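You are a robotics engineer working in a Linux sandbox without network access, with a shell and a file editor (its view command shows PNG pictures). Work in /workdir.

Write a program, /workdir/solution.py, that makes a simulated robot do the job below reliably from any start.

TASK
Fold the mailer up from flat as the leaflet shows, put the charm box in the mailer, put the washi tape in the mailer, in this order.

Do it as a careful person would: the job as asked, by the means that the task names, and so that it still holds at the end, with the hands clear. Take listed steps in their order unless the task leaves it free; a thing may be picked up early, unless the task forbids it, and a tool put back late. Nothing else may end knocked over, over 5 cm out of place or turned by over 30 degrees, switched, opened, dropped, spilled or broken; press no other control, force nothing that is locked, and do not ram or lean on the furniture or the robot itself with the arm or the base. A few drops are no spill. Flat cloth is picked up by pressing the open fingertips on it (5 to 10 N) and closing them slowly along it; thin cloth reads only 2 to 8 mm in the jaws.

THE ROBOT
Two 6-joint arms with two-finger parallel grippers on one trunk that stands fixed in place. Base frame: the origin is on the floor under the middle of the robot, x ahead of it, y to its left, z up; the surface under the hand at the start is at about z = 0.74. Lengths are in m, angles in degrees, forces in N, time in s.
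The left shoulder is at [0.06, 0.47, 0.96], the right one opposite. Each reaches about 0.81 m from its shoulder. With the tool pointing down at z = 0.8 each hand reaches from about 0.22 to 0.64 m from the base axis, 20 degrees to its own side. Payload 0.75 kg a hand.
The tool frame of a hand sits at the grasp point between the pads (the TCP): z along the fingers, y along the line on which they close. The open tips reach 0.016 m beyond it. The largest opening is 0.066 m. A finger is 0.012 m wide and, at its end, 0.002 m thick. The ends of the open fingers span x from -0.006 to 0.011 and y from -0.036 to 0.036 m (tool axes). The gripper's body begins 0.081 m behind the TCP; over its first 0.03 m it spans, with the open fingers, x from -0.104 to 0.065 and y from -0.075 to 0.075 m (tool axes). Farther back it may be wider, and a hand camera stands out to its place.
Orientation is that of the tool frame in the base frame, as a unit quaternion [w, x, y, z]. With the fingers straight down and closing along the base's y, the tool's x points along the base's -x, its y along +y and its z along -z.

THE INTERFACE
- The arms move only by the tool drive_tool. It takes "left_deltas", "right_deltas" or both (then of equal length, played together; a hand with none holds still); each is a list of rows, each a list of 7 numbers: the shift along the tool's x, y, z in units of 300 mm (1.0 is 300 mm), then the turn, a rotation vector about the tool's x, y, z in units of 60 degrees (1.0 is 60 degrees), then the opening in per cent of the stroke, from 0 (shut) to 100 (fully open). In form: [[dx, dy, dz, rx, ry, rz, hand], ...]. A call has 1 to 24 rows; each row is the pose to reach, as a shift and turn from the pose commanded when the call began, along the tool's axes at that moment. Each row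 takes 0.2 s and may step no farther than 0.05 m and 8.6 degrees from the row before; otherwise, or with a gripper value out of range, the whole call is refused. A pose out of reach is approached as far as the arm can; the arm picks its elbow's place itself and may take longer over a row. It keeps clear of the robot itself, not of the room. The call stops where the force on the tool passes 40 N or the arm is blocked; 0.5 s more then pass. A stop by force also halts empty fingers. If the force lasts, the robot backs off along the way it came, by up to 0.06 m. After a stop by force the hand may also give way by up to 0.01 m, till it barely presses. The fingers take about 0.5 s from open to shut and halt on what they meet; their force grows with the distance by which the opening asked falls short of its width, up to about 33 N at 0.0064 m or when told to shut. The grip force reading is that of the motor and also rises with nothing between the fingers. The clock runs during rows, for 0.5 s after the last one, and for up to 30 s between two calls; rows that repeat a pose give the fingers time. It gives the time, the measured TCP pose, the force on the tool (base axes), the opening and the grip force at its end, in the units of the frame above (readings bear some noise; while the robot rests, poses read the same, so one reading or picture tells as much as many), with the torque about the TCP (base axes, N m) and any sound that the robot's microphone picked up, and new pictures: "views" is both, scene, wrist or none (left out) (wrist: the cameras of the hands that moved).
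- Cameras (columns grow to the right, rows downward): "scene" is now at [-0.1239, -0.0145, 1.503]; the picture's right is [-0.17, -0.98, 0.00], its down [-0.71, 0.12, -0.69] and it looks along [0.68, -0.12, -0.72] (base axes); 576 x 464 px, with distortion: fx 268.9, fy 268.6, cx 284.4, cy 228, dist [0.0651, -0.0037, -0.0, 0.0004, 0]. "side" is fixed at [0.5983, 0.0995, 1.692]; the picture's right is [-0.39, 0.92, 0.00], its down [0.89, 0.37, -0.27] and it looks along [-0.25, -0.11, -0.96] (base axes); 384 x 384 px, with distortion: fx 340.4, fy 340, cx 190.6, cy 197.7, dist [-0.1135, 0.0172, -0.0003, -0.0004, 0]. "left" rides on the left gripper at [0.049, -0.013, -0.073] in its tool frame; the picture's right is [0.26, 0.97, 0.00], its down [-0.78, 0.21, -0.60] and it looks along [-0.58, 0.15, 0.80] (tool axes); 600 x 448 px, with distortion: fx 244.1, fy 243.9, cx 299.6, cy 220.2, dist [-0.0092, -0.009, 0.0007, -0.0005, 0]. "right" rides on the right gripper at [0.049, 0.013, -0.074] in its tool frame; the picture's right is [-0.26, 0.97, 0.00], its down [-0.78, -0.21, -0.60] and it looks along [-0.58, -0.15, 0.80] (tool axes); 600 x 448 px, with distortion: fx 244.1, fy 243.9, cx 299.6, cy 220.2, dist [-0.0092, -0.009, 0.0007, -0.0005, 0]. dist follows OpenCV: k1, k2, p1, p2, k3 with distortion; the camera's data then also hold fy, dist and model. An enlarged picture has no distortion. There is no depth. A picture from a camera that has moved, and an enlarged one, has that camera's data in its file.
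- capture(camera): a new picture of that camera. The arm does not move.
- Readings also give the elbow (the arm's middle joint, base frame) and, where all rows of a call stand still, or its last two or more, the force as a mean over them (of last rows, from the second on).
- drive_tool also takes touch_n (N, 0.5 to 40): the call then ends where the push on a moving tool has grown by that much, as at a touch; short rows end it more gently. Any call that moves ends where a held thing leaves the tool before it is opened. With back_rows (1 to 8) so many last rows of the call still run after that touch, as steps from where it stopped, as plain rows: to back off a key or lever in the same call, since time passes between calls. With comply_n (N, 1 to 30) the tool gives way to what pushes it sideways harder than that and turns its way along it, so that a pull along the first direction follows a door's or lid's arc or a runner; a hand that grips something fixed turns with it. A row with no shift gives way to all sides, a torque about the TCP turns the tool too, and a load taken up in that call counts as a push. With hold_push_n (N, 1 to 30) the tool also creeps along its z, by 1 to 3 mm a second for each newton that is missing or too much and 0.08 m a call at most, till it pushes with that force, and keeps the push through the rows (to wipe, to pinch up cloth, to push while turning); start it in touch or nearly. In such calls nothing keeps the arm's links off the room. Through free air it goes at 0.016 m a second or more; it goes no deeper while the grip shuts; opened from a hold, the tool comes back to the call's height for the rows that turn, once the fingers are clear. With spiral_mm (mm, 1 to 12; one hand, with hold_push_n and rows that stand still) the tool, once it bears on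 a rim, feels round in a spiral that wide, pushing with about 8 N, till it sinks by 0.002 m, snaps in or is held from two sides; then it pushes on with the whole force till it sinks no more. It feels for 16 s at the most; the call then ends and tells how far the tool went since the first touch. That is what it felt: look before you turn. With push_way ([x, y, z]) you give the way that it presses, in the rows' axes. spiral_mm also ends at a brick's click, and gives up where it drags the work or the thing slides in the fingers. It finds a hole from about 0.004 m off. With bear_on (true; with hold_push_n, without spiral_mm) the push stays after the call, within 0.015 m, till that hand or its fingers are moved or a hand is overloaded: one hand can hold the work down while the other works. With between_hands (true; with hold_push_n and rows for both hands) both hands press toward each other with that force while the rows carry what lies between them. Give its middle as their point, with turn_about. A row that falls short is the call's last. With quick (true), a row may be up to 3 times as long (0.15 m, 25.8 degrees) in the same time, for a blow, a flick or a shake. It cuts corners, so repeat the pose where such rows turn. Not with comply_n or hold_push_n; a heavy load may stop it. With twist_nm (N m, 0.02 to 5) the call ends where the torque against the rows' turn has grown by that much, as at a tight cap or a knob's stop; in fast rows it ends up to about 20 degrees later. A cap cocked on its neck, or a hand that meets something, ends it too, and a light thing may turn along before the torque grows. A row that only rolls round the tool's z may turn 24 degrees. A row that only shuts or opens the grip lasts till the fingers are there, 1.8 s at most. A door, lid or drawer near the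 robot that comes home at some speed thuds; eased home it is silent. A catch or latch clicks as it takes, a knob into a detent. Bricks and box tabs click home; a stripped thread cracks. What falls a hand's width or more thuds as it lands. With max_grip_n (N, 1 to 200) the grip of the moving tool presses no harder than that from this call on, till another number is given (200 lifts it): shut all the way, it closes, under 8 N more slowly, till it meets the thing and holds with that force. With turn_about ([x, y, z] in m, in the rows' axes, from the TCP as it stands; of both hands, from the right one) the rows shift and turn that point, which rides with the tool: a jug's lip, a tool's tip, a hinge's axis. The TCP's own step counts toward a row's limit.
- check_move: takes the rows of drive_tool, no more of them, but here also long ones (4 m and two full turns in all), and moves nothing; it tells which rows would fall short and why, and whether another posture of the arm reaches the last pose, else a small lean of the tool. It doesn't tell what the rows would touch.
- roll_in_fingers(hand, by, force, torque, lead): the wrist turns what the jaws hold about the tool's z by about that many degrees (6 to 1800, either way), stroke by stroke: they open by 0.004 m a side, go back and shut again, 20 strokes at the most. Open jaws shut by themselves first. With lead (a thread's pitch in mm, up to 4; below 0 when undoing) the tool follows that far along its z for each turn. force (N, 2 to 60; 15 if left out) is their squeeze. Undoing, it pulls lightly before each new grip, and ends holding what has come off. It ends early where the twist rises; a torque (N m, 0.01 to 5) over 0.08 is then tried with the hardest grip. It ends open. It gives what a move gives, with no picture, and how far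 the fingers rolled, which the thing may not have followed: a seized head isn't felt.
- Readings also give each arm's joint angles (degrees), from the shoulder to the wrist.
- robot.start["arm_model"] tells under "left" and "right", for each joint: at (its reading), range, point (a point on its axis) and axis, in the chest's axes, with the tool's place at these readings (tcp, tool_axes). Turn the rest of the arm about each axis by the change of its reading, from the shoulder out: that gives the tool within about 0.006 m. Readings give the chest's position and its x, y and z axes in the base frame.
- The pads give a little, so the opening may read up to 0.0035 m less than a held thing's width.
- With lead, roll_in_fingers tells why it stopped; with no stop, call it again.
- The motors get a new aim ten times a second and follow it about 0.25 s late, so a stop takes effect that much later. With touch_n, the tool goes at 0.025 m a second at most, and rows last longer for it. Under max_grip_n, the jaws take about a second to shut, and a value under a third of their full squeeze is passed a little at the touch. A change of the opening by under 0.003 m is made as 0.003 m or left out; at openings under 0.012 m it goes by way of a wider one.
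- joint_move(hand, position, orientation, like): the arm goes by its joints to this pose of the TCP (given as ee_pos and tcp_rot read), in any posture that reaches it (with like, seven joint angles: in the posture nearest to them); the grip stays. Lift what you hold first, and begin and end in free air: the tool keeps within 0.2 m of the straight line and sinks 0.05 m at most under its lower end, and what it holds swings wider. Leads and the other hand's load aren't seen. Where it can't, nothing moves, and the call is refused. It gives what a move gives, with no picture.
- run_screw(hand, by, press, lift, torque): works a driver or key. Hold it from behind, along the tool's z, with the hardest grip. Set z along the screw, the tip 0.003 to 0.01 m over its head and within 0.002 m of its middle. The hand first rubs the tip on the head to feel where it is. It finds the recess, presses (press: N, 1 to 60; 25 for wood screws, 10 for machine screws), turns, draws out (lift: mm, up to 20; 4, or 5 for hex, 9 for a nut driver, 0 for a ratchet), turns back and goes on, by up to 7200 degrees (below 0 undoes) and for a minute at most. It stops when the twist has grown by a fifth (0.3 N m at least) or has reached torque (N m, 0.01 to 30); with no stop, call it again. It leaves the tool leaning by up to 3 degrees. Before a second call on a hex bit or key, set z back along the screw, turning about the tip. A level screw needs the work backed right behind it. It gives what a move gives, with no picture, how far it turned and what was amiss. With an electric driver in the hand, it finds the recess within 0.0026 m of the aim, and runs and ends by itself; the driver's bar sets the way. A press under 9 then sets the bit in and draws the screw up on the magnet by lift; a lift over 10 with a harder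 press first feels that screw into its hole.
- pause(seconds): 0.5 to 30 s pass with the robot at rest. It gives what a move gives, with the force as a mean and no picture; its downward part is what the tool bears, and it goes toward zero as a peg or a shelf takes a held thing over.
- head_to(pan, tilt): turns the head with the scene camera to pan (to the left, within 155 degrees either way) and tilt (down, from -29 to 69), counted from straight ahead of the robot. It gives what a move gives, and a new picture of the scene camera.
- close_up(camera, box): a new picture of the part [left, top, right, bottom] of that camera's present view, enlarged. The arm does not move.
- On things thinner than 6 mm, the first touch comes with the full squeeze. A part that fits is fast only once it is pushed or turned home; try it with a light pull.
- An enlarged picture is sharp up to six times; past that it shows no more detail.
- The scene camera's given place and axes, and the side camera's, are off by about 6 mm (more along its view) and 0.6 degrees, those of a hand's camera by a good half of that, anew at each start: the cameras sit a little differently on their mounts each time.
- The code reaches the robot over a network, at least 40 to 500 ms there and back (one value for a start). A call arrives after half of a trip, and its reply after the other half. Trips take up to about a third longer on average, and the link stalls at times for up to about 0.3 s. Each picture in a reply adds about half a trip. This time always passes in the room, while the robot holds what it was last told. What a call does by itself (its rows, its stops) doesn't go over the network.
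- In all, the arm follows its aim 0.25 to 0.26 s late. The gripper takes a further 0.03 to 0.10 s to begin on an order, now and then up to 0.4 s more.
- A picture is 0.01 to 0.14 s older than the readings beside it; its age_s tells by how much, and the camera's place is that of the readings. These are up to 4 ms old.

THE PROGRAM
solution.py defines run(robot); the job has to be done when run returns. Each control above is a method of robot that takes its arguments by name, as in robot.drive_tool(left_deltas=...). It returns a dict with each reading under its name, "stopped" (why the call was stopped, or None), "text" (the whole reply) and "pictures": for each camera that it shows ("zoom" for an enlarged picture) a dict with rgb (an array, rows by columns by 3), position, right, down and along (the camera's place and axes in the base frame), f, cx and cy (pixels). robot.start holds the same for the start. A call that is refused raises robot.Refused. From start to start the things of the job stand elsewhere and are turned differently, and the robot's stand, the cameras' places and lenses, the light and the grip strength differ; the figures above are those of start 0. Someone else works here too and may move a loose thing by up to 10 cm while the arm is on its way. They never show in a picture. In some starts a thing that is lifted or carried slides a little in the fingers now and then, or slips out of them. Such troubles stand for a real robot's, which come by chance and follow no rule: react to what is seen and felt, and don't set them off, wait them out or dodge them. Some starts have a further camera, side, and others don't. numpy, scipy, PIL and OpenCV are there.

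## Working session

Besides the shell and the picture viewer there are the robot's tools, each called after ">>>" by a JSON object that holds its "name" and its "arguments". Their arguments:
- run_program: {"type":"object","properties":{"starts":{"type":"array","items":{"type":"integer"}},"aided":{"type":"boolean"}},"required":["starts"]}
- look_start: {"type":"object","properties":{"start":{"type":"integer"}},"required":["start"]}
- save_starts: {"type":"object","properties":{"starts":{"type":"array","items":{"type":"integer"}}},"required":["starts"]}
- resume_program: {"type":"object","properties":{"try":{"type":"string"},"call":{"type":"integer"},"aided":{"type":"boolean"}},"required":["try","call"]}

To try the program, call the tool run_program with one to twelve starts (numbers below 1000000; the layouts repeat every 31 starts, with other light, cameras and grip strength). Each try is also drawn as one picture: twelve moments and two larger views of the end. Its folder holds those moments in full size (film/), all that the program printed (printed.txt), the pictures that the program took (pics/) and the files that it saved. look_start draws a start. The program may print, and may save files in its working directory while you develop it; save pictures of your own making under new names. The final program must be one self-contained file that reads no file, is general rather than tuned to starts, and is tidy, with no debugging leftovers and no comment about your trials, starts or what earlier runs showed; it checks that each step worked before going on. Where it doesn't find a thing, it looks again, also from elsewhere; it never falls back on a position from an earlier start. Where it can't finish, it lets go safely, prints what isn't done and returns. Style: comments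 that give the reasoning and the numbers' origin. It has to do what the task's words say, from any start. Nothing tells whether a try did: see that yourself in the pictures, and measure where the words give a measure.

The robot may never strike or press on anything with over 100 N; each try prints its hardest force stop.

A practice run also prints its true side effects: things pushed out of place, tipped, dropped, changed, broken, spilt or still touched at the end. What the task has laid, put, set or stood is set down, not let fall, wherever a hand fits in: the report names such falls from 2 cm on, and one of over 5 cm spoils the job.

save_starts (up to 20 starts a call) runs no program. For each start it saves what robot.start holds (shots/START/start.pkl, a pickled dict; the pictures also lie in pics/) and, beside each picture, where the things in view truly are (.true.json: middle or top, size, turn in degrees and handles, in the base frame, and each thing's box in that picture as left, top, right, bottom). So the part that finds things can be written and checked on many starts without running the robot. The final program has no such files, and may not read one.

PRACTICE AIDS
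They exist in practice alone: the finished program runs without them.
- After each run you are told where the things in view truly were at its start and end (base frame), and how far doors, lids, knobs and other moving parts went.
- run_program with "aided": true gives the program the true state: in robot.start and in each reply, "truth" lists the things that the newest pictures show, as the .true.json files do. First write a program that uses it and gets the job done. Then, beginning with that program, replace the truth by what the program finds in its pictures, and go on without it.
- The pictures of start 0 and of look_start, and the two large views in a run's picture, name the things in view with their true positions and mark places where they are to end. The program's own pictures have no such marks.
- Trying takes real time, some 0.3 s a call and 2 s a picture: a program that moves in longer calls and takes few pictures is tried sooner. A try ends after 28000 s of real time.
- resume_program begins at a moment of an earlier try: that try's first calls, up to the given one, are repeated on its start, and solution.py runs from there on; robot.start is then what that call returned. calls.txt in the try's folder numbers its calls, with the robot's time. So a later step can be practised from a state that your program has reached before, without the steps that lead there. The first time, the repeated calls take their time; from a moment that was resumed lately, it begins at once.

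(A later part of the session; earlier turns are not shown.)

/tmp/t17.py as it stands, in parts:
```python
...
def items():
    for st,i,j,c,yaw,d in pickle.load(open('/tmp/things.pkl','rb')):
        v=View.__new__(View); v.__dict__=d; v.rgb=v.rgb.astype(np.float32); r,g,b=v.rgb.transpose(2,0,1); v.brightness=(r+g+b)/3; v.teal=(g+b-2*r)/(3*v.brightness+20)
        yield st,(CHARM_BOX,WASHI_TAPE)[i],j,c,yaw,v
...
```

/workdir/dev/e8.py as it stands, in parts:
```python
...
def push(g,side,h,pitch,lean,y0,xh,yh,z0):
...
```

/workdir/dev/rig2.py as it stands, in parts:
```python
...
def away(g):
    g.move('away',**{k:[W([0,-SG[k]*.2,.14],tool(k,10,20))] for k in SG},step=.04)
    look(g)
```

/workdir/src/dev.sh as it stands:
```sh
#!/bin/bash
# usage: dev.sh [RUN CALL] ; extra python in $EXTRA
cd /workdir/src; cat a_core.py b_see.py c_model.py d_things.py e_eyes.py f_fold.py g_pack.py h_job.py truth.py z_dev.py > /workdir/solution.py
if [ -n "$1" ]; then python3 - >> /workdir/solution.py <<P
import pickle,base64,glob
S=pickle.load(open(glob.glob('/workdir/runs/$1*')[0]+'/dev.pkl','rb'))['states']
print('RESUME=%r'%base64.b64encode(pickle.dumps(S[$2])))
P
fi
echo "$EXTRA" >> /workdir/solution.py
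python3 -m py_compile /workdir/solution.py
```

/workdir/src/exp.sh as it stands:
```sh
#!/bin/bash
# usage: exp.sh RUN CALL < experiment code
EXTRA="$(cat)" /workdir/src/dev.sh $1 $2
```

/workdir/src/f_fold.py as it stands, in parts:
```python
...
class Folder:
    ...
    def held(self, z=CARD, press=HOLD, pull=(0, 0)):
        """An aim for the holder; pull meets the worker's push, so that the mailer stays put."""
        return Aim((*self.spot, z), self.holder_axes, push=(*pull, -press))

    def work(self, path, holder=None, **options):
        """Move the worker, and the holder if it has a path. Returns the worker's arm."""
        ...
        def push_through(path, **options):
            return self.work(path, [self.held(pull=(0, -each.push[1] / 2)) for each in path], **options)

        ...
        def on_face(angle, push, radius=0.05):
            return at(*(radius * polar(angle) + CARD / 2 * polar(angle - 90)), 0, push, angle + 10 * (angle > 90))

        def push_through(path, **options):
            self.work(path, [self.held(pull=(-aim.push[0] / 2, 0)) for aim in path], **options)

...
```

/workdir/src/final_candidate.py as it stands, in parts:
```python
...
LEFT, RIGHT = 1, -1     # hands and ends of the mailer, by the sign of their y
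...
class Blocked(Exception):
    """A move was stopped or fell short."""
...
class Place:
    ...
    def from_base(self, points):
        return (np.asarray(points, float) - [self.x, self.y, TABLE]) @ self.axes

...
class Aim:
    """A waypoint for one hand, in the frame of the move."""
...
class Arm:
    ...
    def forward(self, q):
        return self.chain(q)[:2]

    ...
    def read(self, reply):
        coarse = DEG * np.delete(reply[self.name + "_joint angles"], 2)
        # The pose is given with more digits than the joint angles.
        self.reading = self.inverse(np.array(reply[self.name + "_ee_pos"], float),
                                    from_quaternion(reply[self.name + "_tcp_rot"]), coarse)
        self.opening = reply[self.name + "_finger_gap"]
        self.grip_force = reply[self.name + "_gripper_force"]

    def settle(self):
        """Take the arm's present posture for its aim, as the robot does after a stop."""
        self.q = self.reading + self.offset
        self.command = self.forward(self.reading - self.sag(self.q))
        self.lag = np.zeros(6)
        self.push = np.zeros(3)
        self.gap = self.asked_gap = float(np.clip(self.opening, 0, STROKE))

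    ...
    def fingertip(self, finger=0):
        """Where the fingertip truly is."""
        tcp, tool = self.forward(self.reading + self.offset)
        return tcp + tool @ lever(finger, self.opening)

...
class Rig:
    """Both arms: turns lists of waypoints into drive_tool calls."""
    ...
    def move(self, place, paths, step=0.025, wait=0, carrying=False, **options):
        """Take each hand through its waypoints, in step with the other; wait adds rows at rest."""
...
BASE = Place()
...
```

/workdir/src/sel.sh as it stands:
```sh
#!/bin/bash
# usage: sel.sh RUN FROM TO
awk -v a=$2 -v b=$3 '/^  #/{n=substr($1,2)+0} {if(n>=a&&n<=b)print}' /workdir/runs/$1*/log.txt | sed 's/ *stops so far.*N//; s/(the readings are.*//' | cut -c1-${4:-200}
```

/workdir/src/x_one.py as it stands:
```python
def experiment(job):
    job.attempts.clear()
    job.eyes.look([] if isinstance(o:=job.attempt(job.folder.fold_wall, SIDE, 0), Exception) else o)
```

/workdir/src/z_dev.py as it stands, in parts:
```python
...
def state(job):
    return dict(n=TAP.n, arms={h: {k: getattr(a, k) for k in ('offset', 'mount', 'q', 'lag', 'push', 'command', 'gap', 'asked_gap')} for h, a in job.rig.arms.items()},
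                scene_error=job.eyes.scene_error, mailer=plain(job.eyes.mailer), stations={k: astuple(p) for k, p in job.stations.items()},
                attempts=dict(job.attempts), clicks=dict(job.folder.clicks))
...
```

>>> {"name": "resume_program", "arguments": {"try": "070_start5", "call": 144, "aided": true}}

```text
start 5: the program ran to its end; ended at 379 s after 19 calls; force stops 0; side effects: none; picture: runs/072_start5/film.png
truly, at the start (base frame, m): mailer middle [0.423, 0.023, 0.741], turned -113.0 degrees; charm box middle [0.454, 0.321, 0.753], turned -153.0 degrees; mailer inside top [0.427, 0.022, 0.743], turned -113.0 degrees; washi tape middle [0.354, -0.337, 0.75], turned -90.0 degrees; mailer left front ear middle [0.388, 0.186, 0.741], turned to 0.0 degrees (shut 90.0, open 0.0); mailer left wall top middle [0.492, 0.184, 0.741], turned to 0.0 degrees (shut 90.0, open 0.0); mailer left outer wall middle [0.479, 0.152, 0.741], turned to 0.0 degrees (shut 90.0, open 0.0); mailer left inner wall middle [0.506, 0.216, 0.741], turned to 0.0 degrees (shut 90.0, open 0.0); mailer front wall middle [0.333, 0.062, 0.741], turned to 0.0 degrees (shut 90.0, open 0.0); mailer right inner wall middle [0.34, -0.169, 0.741], turned to 0.0 degrees (shut 90.0, open 0.0); mailer right wall top middle [0.354, -0.137, 0.741], turned to 0.0 degrees (shut 90.0, open 0.0); mailer right outer wall middle [0.368, -0.105, 0.741], turned to 0.0 degrees (shut 90.0, open 0.0); mailer right front ear middle [0.281, -0.062, 0.741], turned to 0.0 degrees (shut 90.0, open 0.0); mailer left back ear middle [0.565, 0.109, 0.741], turned to 0.0 degrees (shut 90.0, open 0.0); mailer right back ear middle [0.459, -0.139, 0.741], turned to 0.0 degrees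 (shut 90.0, open 0.0); mailer back wall middle [0.513, -0.015, 0.741], turned to 0.0 degrees (shut 90.0, open 0.0)
truly, at the end (base frame, m): mailer middle [0.546, -0.004, 0.741], turned -104.0 degrees; charm box middle [0.427, 0.393, 0.753], turned -153.0 degrees; mailer inside top [0.55, -0.005, 0.743], turned -104.0 degrees; washi tape middle [0.354, -0.337, 0.75], turned -90.0 degrees; mailer left front ear middle [0.496, 0.147, 0.766], turned to 9.4 degrees (shut 90.0, open 0.0); mailer right inner wall middle [0.495, -0.207, 0.743], turned to -0.0 degrees (shut 90.0, open 0.0); mailer left inner wall middle [0.597, 0.199, 0.742], turned to -0.1 degrees (shut 90.0, open 0.0); mailer left wall top middle [0.588, 0.166, 0.742], turned to -0.1 degrees (shut 90.0, open 0.0); mailer right wall top middle [0.503, -0.173, 0.742], turned to 0.6 degrees (shut 90.0, open 0.0); mailer right front ear middle [0.427, -0.113, 0.762], turned to 0.6 degrees (shut 90.0, open 0.0); mailer left outer wall middle [0.58, 0.132, 0.742], turned to 0.3 degrees (shut 90.0, open 0.0); mailer right outer wall middle [0.512, -0.14, 0.742], turned to 0.5 degrees (shut 90.0, open 0.0); mailer left back ear middle [0.658, 0.104, 0.771], turned to -26.7 degrees (shut 90.0, open 0.0); mailer right back ear middle [0.6, -0.149, 0.77], turned to -39.5 degrees (shut 90.0, open 0.0); sequin pot middle [0.58, -0.33, 0.759], turned -90.0 degrees; mailer front wall middle [0.459, 0.018, 0.763], turned to 43.4 degrees (shut 90.0, open 0.0)
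truly, parts that move: mailer left front ear turns from 90 (shut) to 0 (open) degrees: 0 at the start, 0 to 47.3 on the way, 9.4 at the end; mailer left wall top turns from 90 (shut) to 0 (open) degrees: 0 at the start, -0.1 to 2.6 on the way, -0.1 at the end; mailer left outer wall turns from 90 (shut) to 0 (open) degrees: 0 at the start, -3.3 to 2.6 on the way, 0.3 at the end; mailer left inner wall turns from 90 (shut) to 0 (open) degrees: 0 at the start, -0.1 to 0 on the way, -0.1 at the end; mailer front wall turns from 90 (shut) to 0 (open) degrees: 0 at the start, -0.1 to 120.5 on the way, 43.4 at the end; mailer right inner wall turns from 90 (shut) to 0 (open) degrees: 0 at the start, 0 to 0 on the way, -0 at the end; mailer right wall top turns from 90 (shut) to 0 (open) degrees: 0 at the start, 0 to 0.8 on the way, 0.6 at the end; mailer right outer wall turns from 90 (shut) to 0 (open) degrees: 0 at the start, -0.1 to 3.9 on the way, 0.5 at the end
```

```bash
cd /workdir/src; ./sel.sh 072_start5 145 170 200
```

```text
  #146 t=336 17r L(-118 41 115) e(1 1 0) g46.1/0.0 F6 R(17 -51 110) e(2 -1 0) g0.0/22.5 F7  90 18 | -40 -40 9 1 | 0 0 1 1 rim 1/1 @462,5,-7 
 conf #147 (463.0 0.2 -7.2) wrong 0.002 cpu 0.0 err(1.2 -5.0 -0.5)
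  #148 t=340 11r L(-120 41 12) e(-1 1 -2) g46.1/0.1 F4 R(16 -49 3) e(1 1 0) g0.0/23.2 F18  90 18 | -40 -40 9 1 | 0 0 1 1 rim 1/1 @462,5,-7 
  #149 t=343 15r L(-20 34 45) e(-1 -6 0) g46.4/1.4 F10 R(16 -49 3) e(1 1 0) g0.0/22.7 F16  90 120 | -40 -40 2 0 | -0 1 1 1 rim 1/1 @462,5,-7 
  #150 t=345 4r L(-7 51 37) e(9 11 -5) g46.1/0.0 F8 R(13 -50 12) e(-2 0 -0) g0.0/22.8 F8  89 65 | -39 -40 9 0 | 0 0 1 1 rim 1/1 @514,-3,-19 
  #151 t=348 10r L(10 55 9) e(5 15 -15) g46.4/1.6 F19  89 37 | -27 -40 9 0 | 2 1 -0 1 rim -0/1 @556,-9,-18 
  #152 t=350 6r L(11 55 9) e(5 15 -15) g46.4/1.3 F19 R(17 -46 9) e(2 4 6) g0.0/22.7 F19  89 37 | -29 -40 9 0 | 3 3 -0 1 rim -0/1 @556,-9,-18 
  #153 t=353 9r L(-9 50 40) e(10 10 -5) g44.6/0.0 F9 R(13 -47 3) e(-2 3 0) g0.0/22.9 F18  87 23 | -30 -40 9 1 | 2 4 -0 1 rim -0/1 @550,-7,-17 
  #154 t=354 4r L(-6 51 37) e(9 11 -6) g44.6/0.0 F8 R(12 -48 12) e(-3 2 -0) g0.0/22.8 F7  86 40 | -30 -40 9 1 | 0 0 -0 1 rim -0/1 @545,-3,-13 
  #155 t=357 10r L(11 60 7) e(6 20 -17) g45.7/3.7 F19  86 42 | -25 -40 9 1 | 1 1 -0 1 rim -0/1 @552,-9,-17 
  #156 t=359 6r L(12 59 6) e(7 19 -18) g45.4/1.4 F14 R(24 -55 3) e(9 -5 -0) g0.0/22.8 F19  86 43 | -21 -40 9 1 | 1 1 -0 1 rim -0/1 @552,-9,-17 
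  #157 t=360 13r L(13 59 6) e(82 19 -107) g45.0/1.3 F4 R(24 -55 4) e(9 -5 1) g0.0/22.1 F4  86 43 | -20 -40 9 1 | 1 1 -0 1 rim -0/1 @552,-9,-17 stopped in row 1 (left hand): the held thing left the too
  #158 t=364 13r L(-70 42 113) e(-0 2 -1) g44.6/0.0 F4 R(23 -55 3) e(8 -5 0) g0.0/22.9 F18  86 43 | -22 -40 9 1 | 1 1 -0 1 rim -0/1 @551,-7,-16 
  #159 t=366 8r R(15 -49 116) e(-0 1 -4) g0.0/22.3 F3  86 43 | -27 -40 9 1 | 0 0 -0 1 rim -0/1 @546,-4,-14 
  #160 t=371 18r L(0 200 138) e(0 0 -2) g64.1/0.1 F5 R(-2 -201 140) e(-2 -1 0) g65.9/0.1 F6  nan 43 | -27 -40 9 1 | 0 0 -0 1 rim -0/1 @546,-4,-14 
 LOOK #161 (546.6 -9.8 -14.8) wrong 0.001 cpu 4.7 err(1.0 -5.7 -0.6)
     est    86   44 | -28  -41   10    1 |   0    0    0    1
     true  nan   43 | -27  -40    9    1 |   0    0   -0    1
  #162 t=378 6r L(-27 192 161) e(-1 -1 1) g64.1/0.1 F9 R(-25 -207 159) e(1 -0 -1) g65.9/0.1 F2  nan 43 | -27 -40 9 1 | 0 0 -0 1 rim -0/1 @546,-4,-14 
 LOOK #163 (547.0 -9.8 -14.6) wrong 0.001 cpu 5.8 err(1.4 -5.7 -0.5)
     est    86   44 | -28  -39   10    0 |   0    0    0    0
     true  nan   43 | -27  -40    9    1 |   0    0   -0    1
END #163 t=378.0
```

```bash
cd /workdir/src; cp /tmp/f_fold_v2.py f_fold.py; grep -n "def fold_wall" -A42 f_fold.py; ./mk.sh a_core.py b_see.py c_model.py d_things.py e_eyes.py f_fold.py g_pack.py h_job.py; cp ../solution.py /workdir/src/final_candidate.py; wc -l ../solution.py
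```

```text
175:    def fold_wall(self, side, attempt):
176-        """Push the long wall over as far as it goes, about 160 degrees: it springs back upright."""
177-        rest = self.eyes.mailer.folds["wall", side]
178-
179-        def at(x, z, pitch=0.0, push=0.0, angle=0.0):
180-            """The outer finger, measured from the crease, pushing square to a wall at that angle."""
181-            return Aim((side * (WALL_CREASE + x), 0.04, CARD / 2 + z), jaws_across(LEFT, 25, -side * pitch),
182-                       0.045, side, (-side * push * polar(angle)[1], 0, push * polar(angle)[0]))
183-
184-        def on_edge(angle, below, push):    # the pad, pitched under the wall, slides on its edge
185-            x, z = WALL_HEIGHT * polar(angle)
186-            return at(x - below * np.tan(8 * DEG) + 0.001, max(z - below, 0.008), 12, push, angle)
187-
188-        def on_face(angle, push, radius=0.05):
189-            return at(*(radius * polar(angle) + CARD / 2 * polar(angle - 90)), 0, push, angle + 10 * (angle > 90))
190-
191-        def push_through(path, **options):
192-            self.work(path, [self.held(pull=(-aim.push[0] / 2, 0)) for aim in path], **options)
193-
194-        if rest < 65:
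195-            path = [at(WALL_HEIGHT + 0.012, 0.008, 12), on_edge(rest, 0.019, 0)]
196-            path += [on_edge(*step) for step in ((40, 0.019, 1.5), (55, 0.018, 3), (70, 0.015, 3.3)) if step[0] > rest]
197-        else:
198-            path = [on_face(rest - 18, 0)]
199-        self.begin(LEFT, path[0], (-0.015 * side, 0.05), 35)
200-        path += [on_face(88, 3.5), on_face(102, 4), on_face(112, 5.5)]
201-        # The ears bind on the side walls and give way in jerks, so the last part is pushed twice. There the
202-        # worker itself presses the mailer down, and the holder eases off so as not to be stopped by the jerks.
203-        for lead in (path, [on_face(145, 4, 0.054), on_face(122, 2), on_face(110, 1)]):
204-            push_through(lead + [on_face(122, 5)], step=0.012)
205-            steps = (135, 6), (145, 9), (152, 13), (157, 17 + min(attempt, 2))
206-            self.work([on_face(angle, push, 0.054) for angle, push in steps], [self.held(press=7)], step=0.005, wait=2)
207-        self.work([on_face(150, 4, 0.054), on_face(130, 2.5), on_face(105, 1), on_face(85, 0), on_face(70, 0),
208-                   on_face(78, 0, 0.115)], [self.held()], step=0.02)
209-        self.end()
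210-        # The ears are bent outwards on the way, as they meet the side walls.
211-        return [{("wall", side): wall, ("ear", side, LEFT): ear, ("ear", side, RIGHT): ear}
212-                for wall, ear in ((88, -38), (75, -5))]
213-
214-    def tuck_ear(self, side, end, attempt):
215-        """Swing the ear in and pinch it flat against its wall: it springs back square to it."""
216-        rest = self.eyes.mailer.folds["ear", side, end]
217-        outer, inner = side * end, -side * end      # the fingers outside and inside the long wall
1567 ../solution.py
```

```bash
cd /workdir/src; python3 - <<'E'
s=open('f_fold.py').read()
a=s.index("        # The ears bind on the side walls and give way in jerks"); b=s.index("        self.work([on_face(150, 4, 0.054)")
s=s[:a]+'''        # The ears bind on the side walls and give way in jerks, so the last part is pushed twice. There the
        # worker itself presses the mailer down, and the holder eases off so as not to be stopped by the jerks.
        last = [on_face(135, 6, 0.054), on_face(145, 9, 0.054), on_face(152, 13, 0.054),
                on_face(157, 17 + min(attempt, 2), 0.054)]
        for lead in (path, [on_face(145, 4, 0.054), on_face(122, 2), on_face(110, 1)]):
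            push_through(lead + [on_face(122, 5)], step=0.012)
            try:
                self.work(last, [self.held(press=7)], step=0.005, wait=2)
            except Blocked as stop:
                # A stop takes the holder off. It goes back first, or the wall's spring would shove the mailer away.
                print(f"fold_wall: {stop}")
                self.rig.move(self.eyes.mailer.place, {RIGHT: [self.held(press=0), self.held()]}, step=0.008)
'''+s[b:]
open('f_fold.py','w').write(s)
E
(cat x_one.py; echo SIDE=FRONT; cat <<'E'
_play = Rig.play
def _stopping(self, rows, carrying, options, state=[0]):
    if options.get('views','none')=='none' and len(rows)==2 and abs(self.arms[RIGHT].push[2]+7)<0.1 and not state[0]:
        state[0]=1
        _play(self, {h:r[:7] for h,r in rows.items()}, carrying, options)
        for a in self.arms.values(): a.settle()
        self.move(BASE,{RIGHT:[Aim(BASE.from_base(self.arms[RIGHT].fingertip())+0.003*Z, self.arms[RIGHT].forward(self.arms[RIGHT].q)[1])]})
        raise Blocked('test stop')
    return _play(self, rows, carrying, options)
Rig.play=_stopping
E
) | ./exp.sh 070_start5 144
```

```text
(no output)
```

>>> {"name": "resume_program", "arguments": {"try": "070_start5", "call": 144, "aided": true}}

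```text
start 5: the program ran to its end; ended at 365 s after 15 calls; force stops 1, the hardest at 40 N; side effects: none; picture: runs/073_start5/film.png
truly, at the start (base frame, m): mailer middle [0.423, 0.023, 0.741], turned -113.0 degrees; charm box middle [0.454, 0.321, 0.753], turned -153.0 degrees; mailer inside top [0.427, 0.022, 0.743], turned -113.0 degrees; washi tape middle [0.354, -0.337, 0.75], turned -90.0 degrees; mailer left front ear middle [0.388, 0.186, 0.741], turned to 0.0 degrees (shut 90.0, open 0.0); mailer left wall top middle [0.492, 0.184, 0.741], turned to 0.0 degrees (shut 90.0, open 0.0); mailer left outer wall middle [0.479, 0.152, 0.741], turned to 0.0 degrees (shut 90.0, open 0.0); mailer left inner wall middle [0.506, 0.216, 0.741], turned to 0.0 degrees (shut 90.0, open 0.0); mailer front wall middle [0.333, 0.062, 0.741], turned to 0.0 degrees (shut 90.0, open 0.0); mailer right inner wall middle [0.34, -0.169, 0.741], turned to 0.0 degrees (shut 90.0, open 0.0); mailer right wall top middle [0.354, -0.137, 0.741], turned to 0.0 degrees (shut 90.0, open 0.0); mailer right outer wall middle [0.368, -0.105, 0.741], turned to 0.0 degrees (shut 90.0, open 0.0); mailer right front ear middle [0.281, -0.062, 0.741], turned to 0.0 degrees (shut 90.0, open 0.0); mailer left back ear middle [0.565, 0.109, 0.741], turned to 0.0 degrees (shut 90.0, open 0.0); mailer right back ear middle [0.459, -0.139, 0.741], turned to 0.0 degrees (shut 90.0, open 0.0); mailer back wall middle [0.513, -0.015, 0.741], turned to 0.0 degrees (shut 90.0, open 0.0)
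truly, at the end (base frame, m): mailer middle [0.468, 0.0, 0.741], turned -101.0 degrees; charm box middle [0.427, 0.393, 0.753], turned -153.0 degrees; mailer inside top [0.472, -0.001, 0.743], turned -101.0 degrees; washi tape middle [0.354, -0.337, 0.75], turned -90.0 degrees; mailer right inner wall middle [0.427, -0.206, 0.742], turned to 0.1 degrees (shut 90.0, open 0.0); mailer right wall top middle [0.434, -0.172, 0.742], turned to 0.5 degrees (shut 90.0, open 0.0); mailer left inner wall middle [0.508, 0.205, 0.742], turned to -0.2 degrees (shut 90.0, open 0.0); mailer left front ear middle [0.411, 0.143, 0.772], turned to -32.6 degrees (shut 90.0, open 0.0); mailer left wall top middle [0.502, 0.171, 0.742], turned to 0.3 degrees (shut 90.0, open 0.0); mailer right back ear middle [0.527, -0.143, 0.771], turned to -39.5 degrees (shut 90.0, open 0.0); mailer right outer wall middle [0.441, -0.138, 0.742], turned to 0.3 degrees (shut 90.0, open 0.0); mailer right front ear middle [0.361, -0.112, 0.772], turned to -32.6 degrees (shut 90.0, open 0.0); mailer left outer wall middle [0.495, 0.137, 0.742], turned to 0.3 degrees (shut 90.0, open 0.0); mailer left back ear middle [0.577, 0.109, 0.771], turned to -39.5 degrees (shut 90.0, open 0.0); sequin pot middle [0.58, -0.33, 0.759], turned -90.0 degrees; mailer back wall middle [0.533, -0.013, 0.773], turned to 89.1 degrees (shut 90.0, open 0.0)
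truly, parts that move: mailer left front ear turns from 90 (shut) to 0 (open) degrees: 0 at the start, -62.1 to 9 on the way, -32.6 at the end; mailer left wall top turns from 90 (shut) to 0 (open) degrees: 0 at the start, 0 to 1.1 on the way, 0.3 at the end; mailer left outer wall turns from 90 (shut) to 0 (open) degrees: 0 at the start, 0 to 0.8 on the way, 0.3 at the end; mailer left inner wall turns from 90 (shut) to 0 (open) degrees: 0 at the start, -0.2 to 0 on the way, -0.2 at the end; mailer front wall turns from 90 (shut) to 0 (open) degrees: 0 at the start, 0 to 156.2 on the way, 89.3 at the end; mailer right inner wall turns from 90 (shut) to 0 (open) degrees: 0 at the start, 0 to 0.1 on the way, 0.1 at the end; mailer right wall top turns from 90 (shut) to 0 (open) degrees: 0 at the start, 0 to 0.8 on the way, 0.5 at the end; mailer right outer wall turns from 90 (shut) to 0 (open) degrees: 0 at the start, 0 to 0.8 on the way, 0.3 at the end
fold_wall: test stop
fold_wall: stopped in row 5 (right hand): the force on the tool passed its limit at 40 N (the readings are from after the stop); the commanded pose is now the measured one
```

```bash
cd /workdir/src; ./sel.sh 073_start5 147 170 200
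```

```text
  #148 t=340 11r L(-121 41 12) e(-2 1 -3) g46.1/0.2 F4 R(17 -50 3) e(2 0 0) g0.0/23.2 F17  90 18 | -40 -40 9 1 | 0 0 1 1 rim 1/1 @462,6,-6 
  #149 t=344 15r L(-20 34 45) e(-2 -6 1) g46.1/1.2 F10 R(17 -50 3) e(2 0 0) g0.0/22.7 F16  90 121 | -40 -40 2 0 | -0 1 1 1 rim 1/1 @462,5,-7 
  #150 t=346 7r L(0 36 32) e(-5 -4 8) g46.8/3.3 F25 R(18 -50 3) e(3 -0 0) g0.0/22.8 F8  89 146 | -40 -40 -23 -22 | 0 1 1 0 rim 1/0 @466,5,-8 
  #151 t=347 1r R(18 -50 3) e(0 -0 -3) g0.0/22.8 F8  89 150 | -40 -40 -39 -39 | 0 1 1 0 rim 1/0 @466,5,-8 
  #152 t=349 5r R(18 -51 2) e(3 -1 -1) g0.0/22.9 F28  89 156 | -40 -40 -62 -62 | 0 1 1 0 rim 1/0 @466,5,-8 
  #153 t=351 6r L(-12 60 18) e(7 20 -27) g47.5/5.1 F22 R(18 -51 2) e(3 -1 -1) g0.0/23.0 F26  89 151 | -40 -40 -44 -44 | 0 1 1 0 rim 1/0 @466,5,-9 
  #154 t=352 11r L(-4 59 17) e(-9 19 -7) g45.0/1.1 F6 R(19 -50 7) e(4 -0 4) g0.0/0.0 F1  89 156 | -40 -40 -62 -62 | 1 0 0 1 rim 0/0 @470,2,-11 stopped in row 5 (right hand): the force on the tool pass
  #155 t=354 5r R(18 -51 3) e(3 -1 -0) g0.0/0.1 F21  89 152 | -40 -40 -53 -53 | 1 0 0 1 rim 0/0 @471,2,-11 
  #156 t=357 11r L(-71 41 108) e(-2 1 -5) g44.6/0.1 F3 R(18 -52 3) e(3 -2 -0) g0.0/0.1 F22  89 100 | -40 -40 -33 -33 | 1 0 0 1 rim 0/0 @470,2,-11 
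  #157 t=360 8r R(14 -54 113) e(-1 -4 -7) g0.0/0.0 F3  89 89 | -40 -40 -33 -33 | 0 0 0 1 rim 0/0 @468,-0,-11 
  #158 t=364 18r L(-2 200 139) e(-2 0 -1) g64.1/0.0 F8 R(-1 -199 138) e(-1 1 -2) g65.9/0.0 F6  89 nan | -40 -40 -33 -33 | 0 0 0 1 rim 0/0 @468,-0,-11 
 LOOK #159 (468.6 -5.8 -11.7) wrong 0.001 cpu 4.0 err(0.7 -5.5 -0.6)
     est    89   90 | -40  -40  -32  -32 |   0    0    0    0
     true   89  nan | -40  -40  -33  -33 |   0    0    0    1
END #159 t=363.9
```

```bash
cd /workdir/src; ./mk.sh a_core.py b_see.py c_model.py d_things.py e_eyes.py f_fold.py g_pack.py h_job.py; cp ../solution.py final_candidate.py; EXTRA= ./dev.sh; tail -3 ../solution.py
```

```text
        say(f'END #{TAP.n} t={TAP.t}')
        pickle.dump(dict(states=STATES, fits=FITS, calls=TAP.calls), open('dev.pkl', 'wb'))
```

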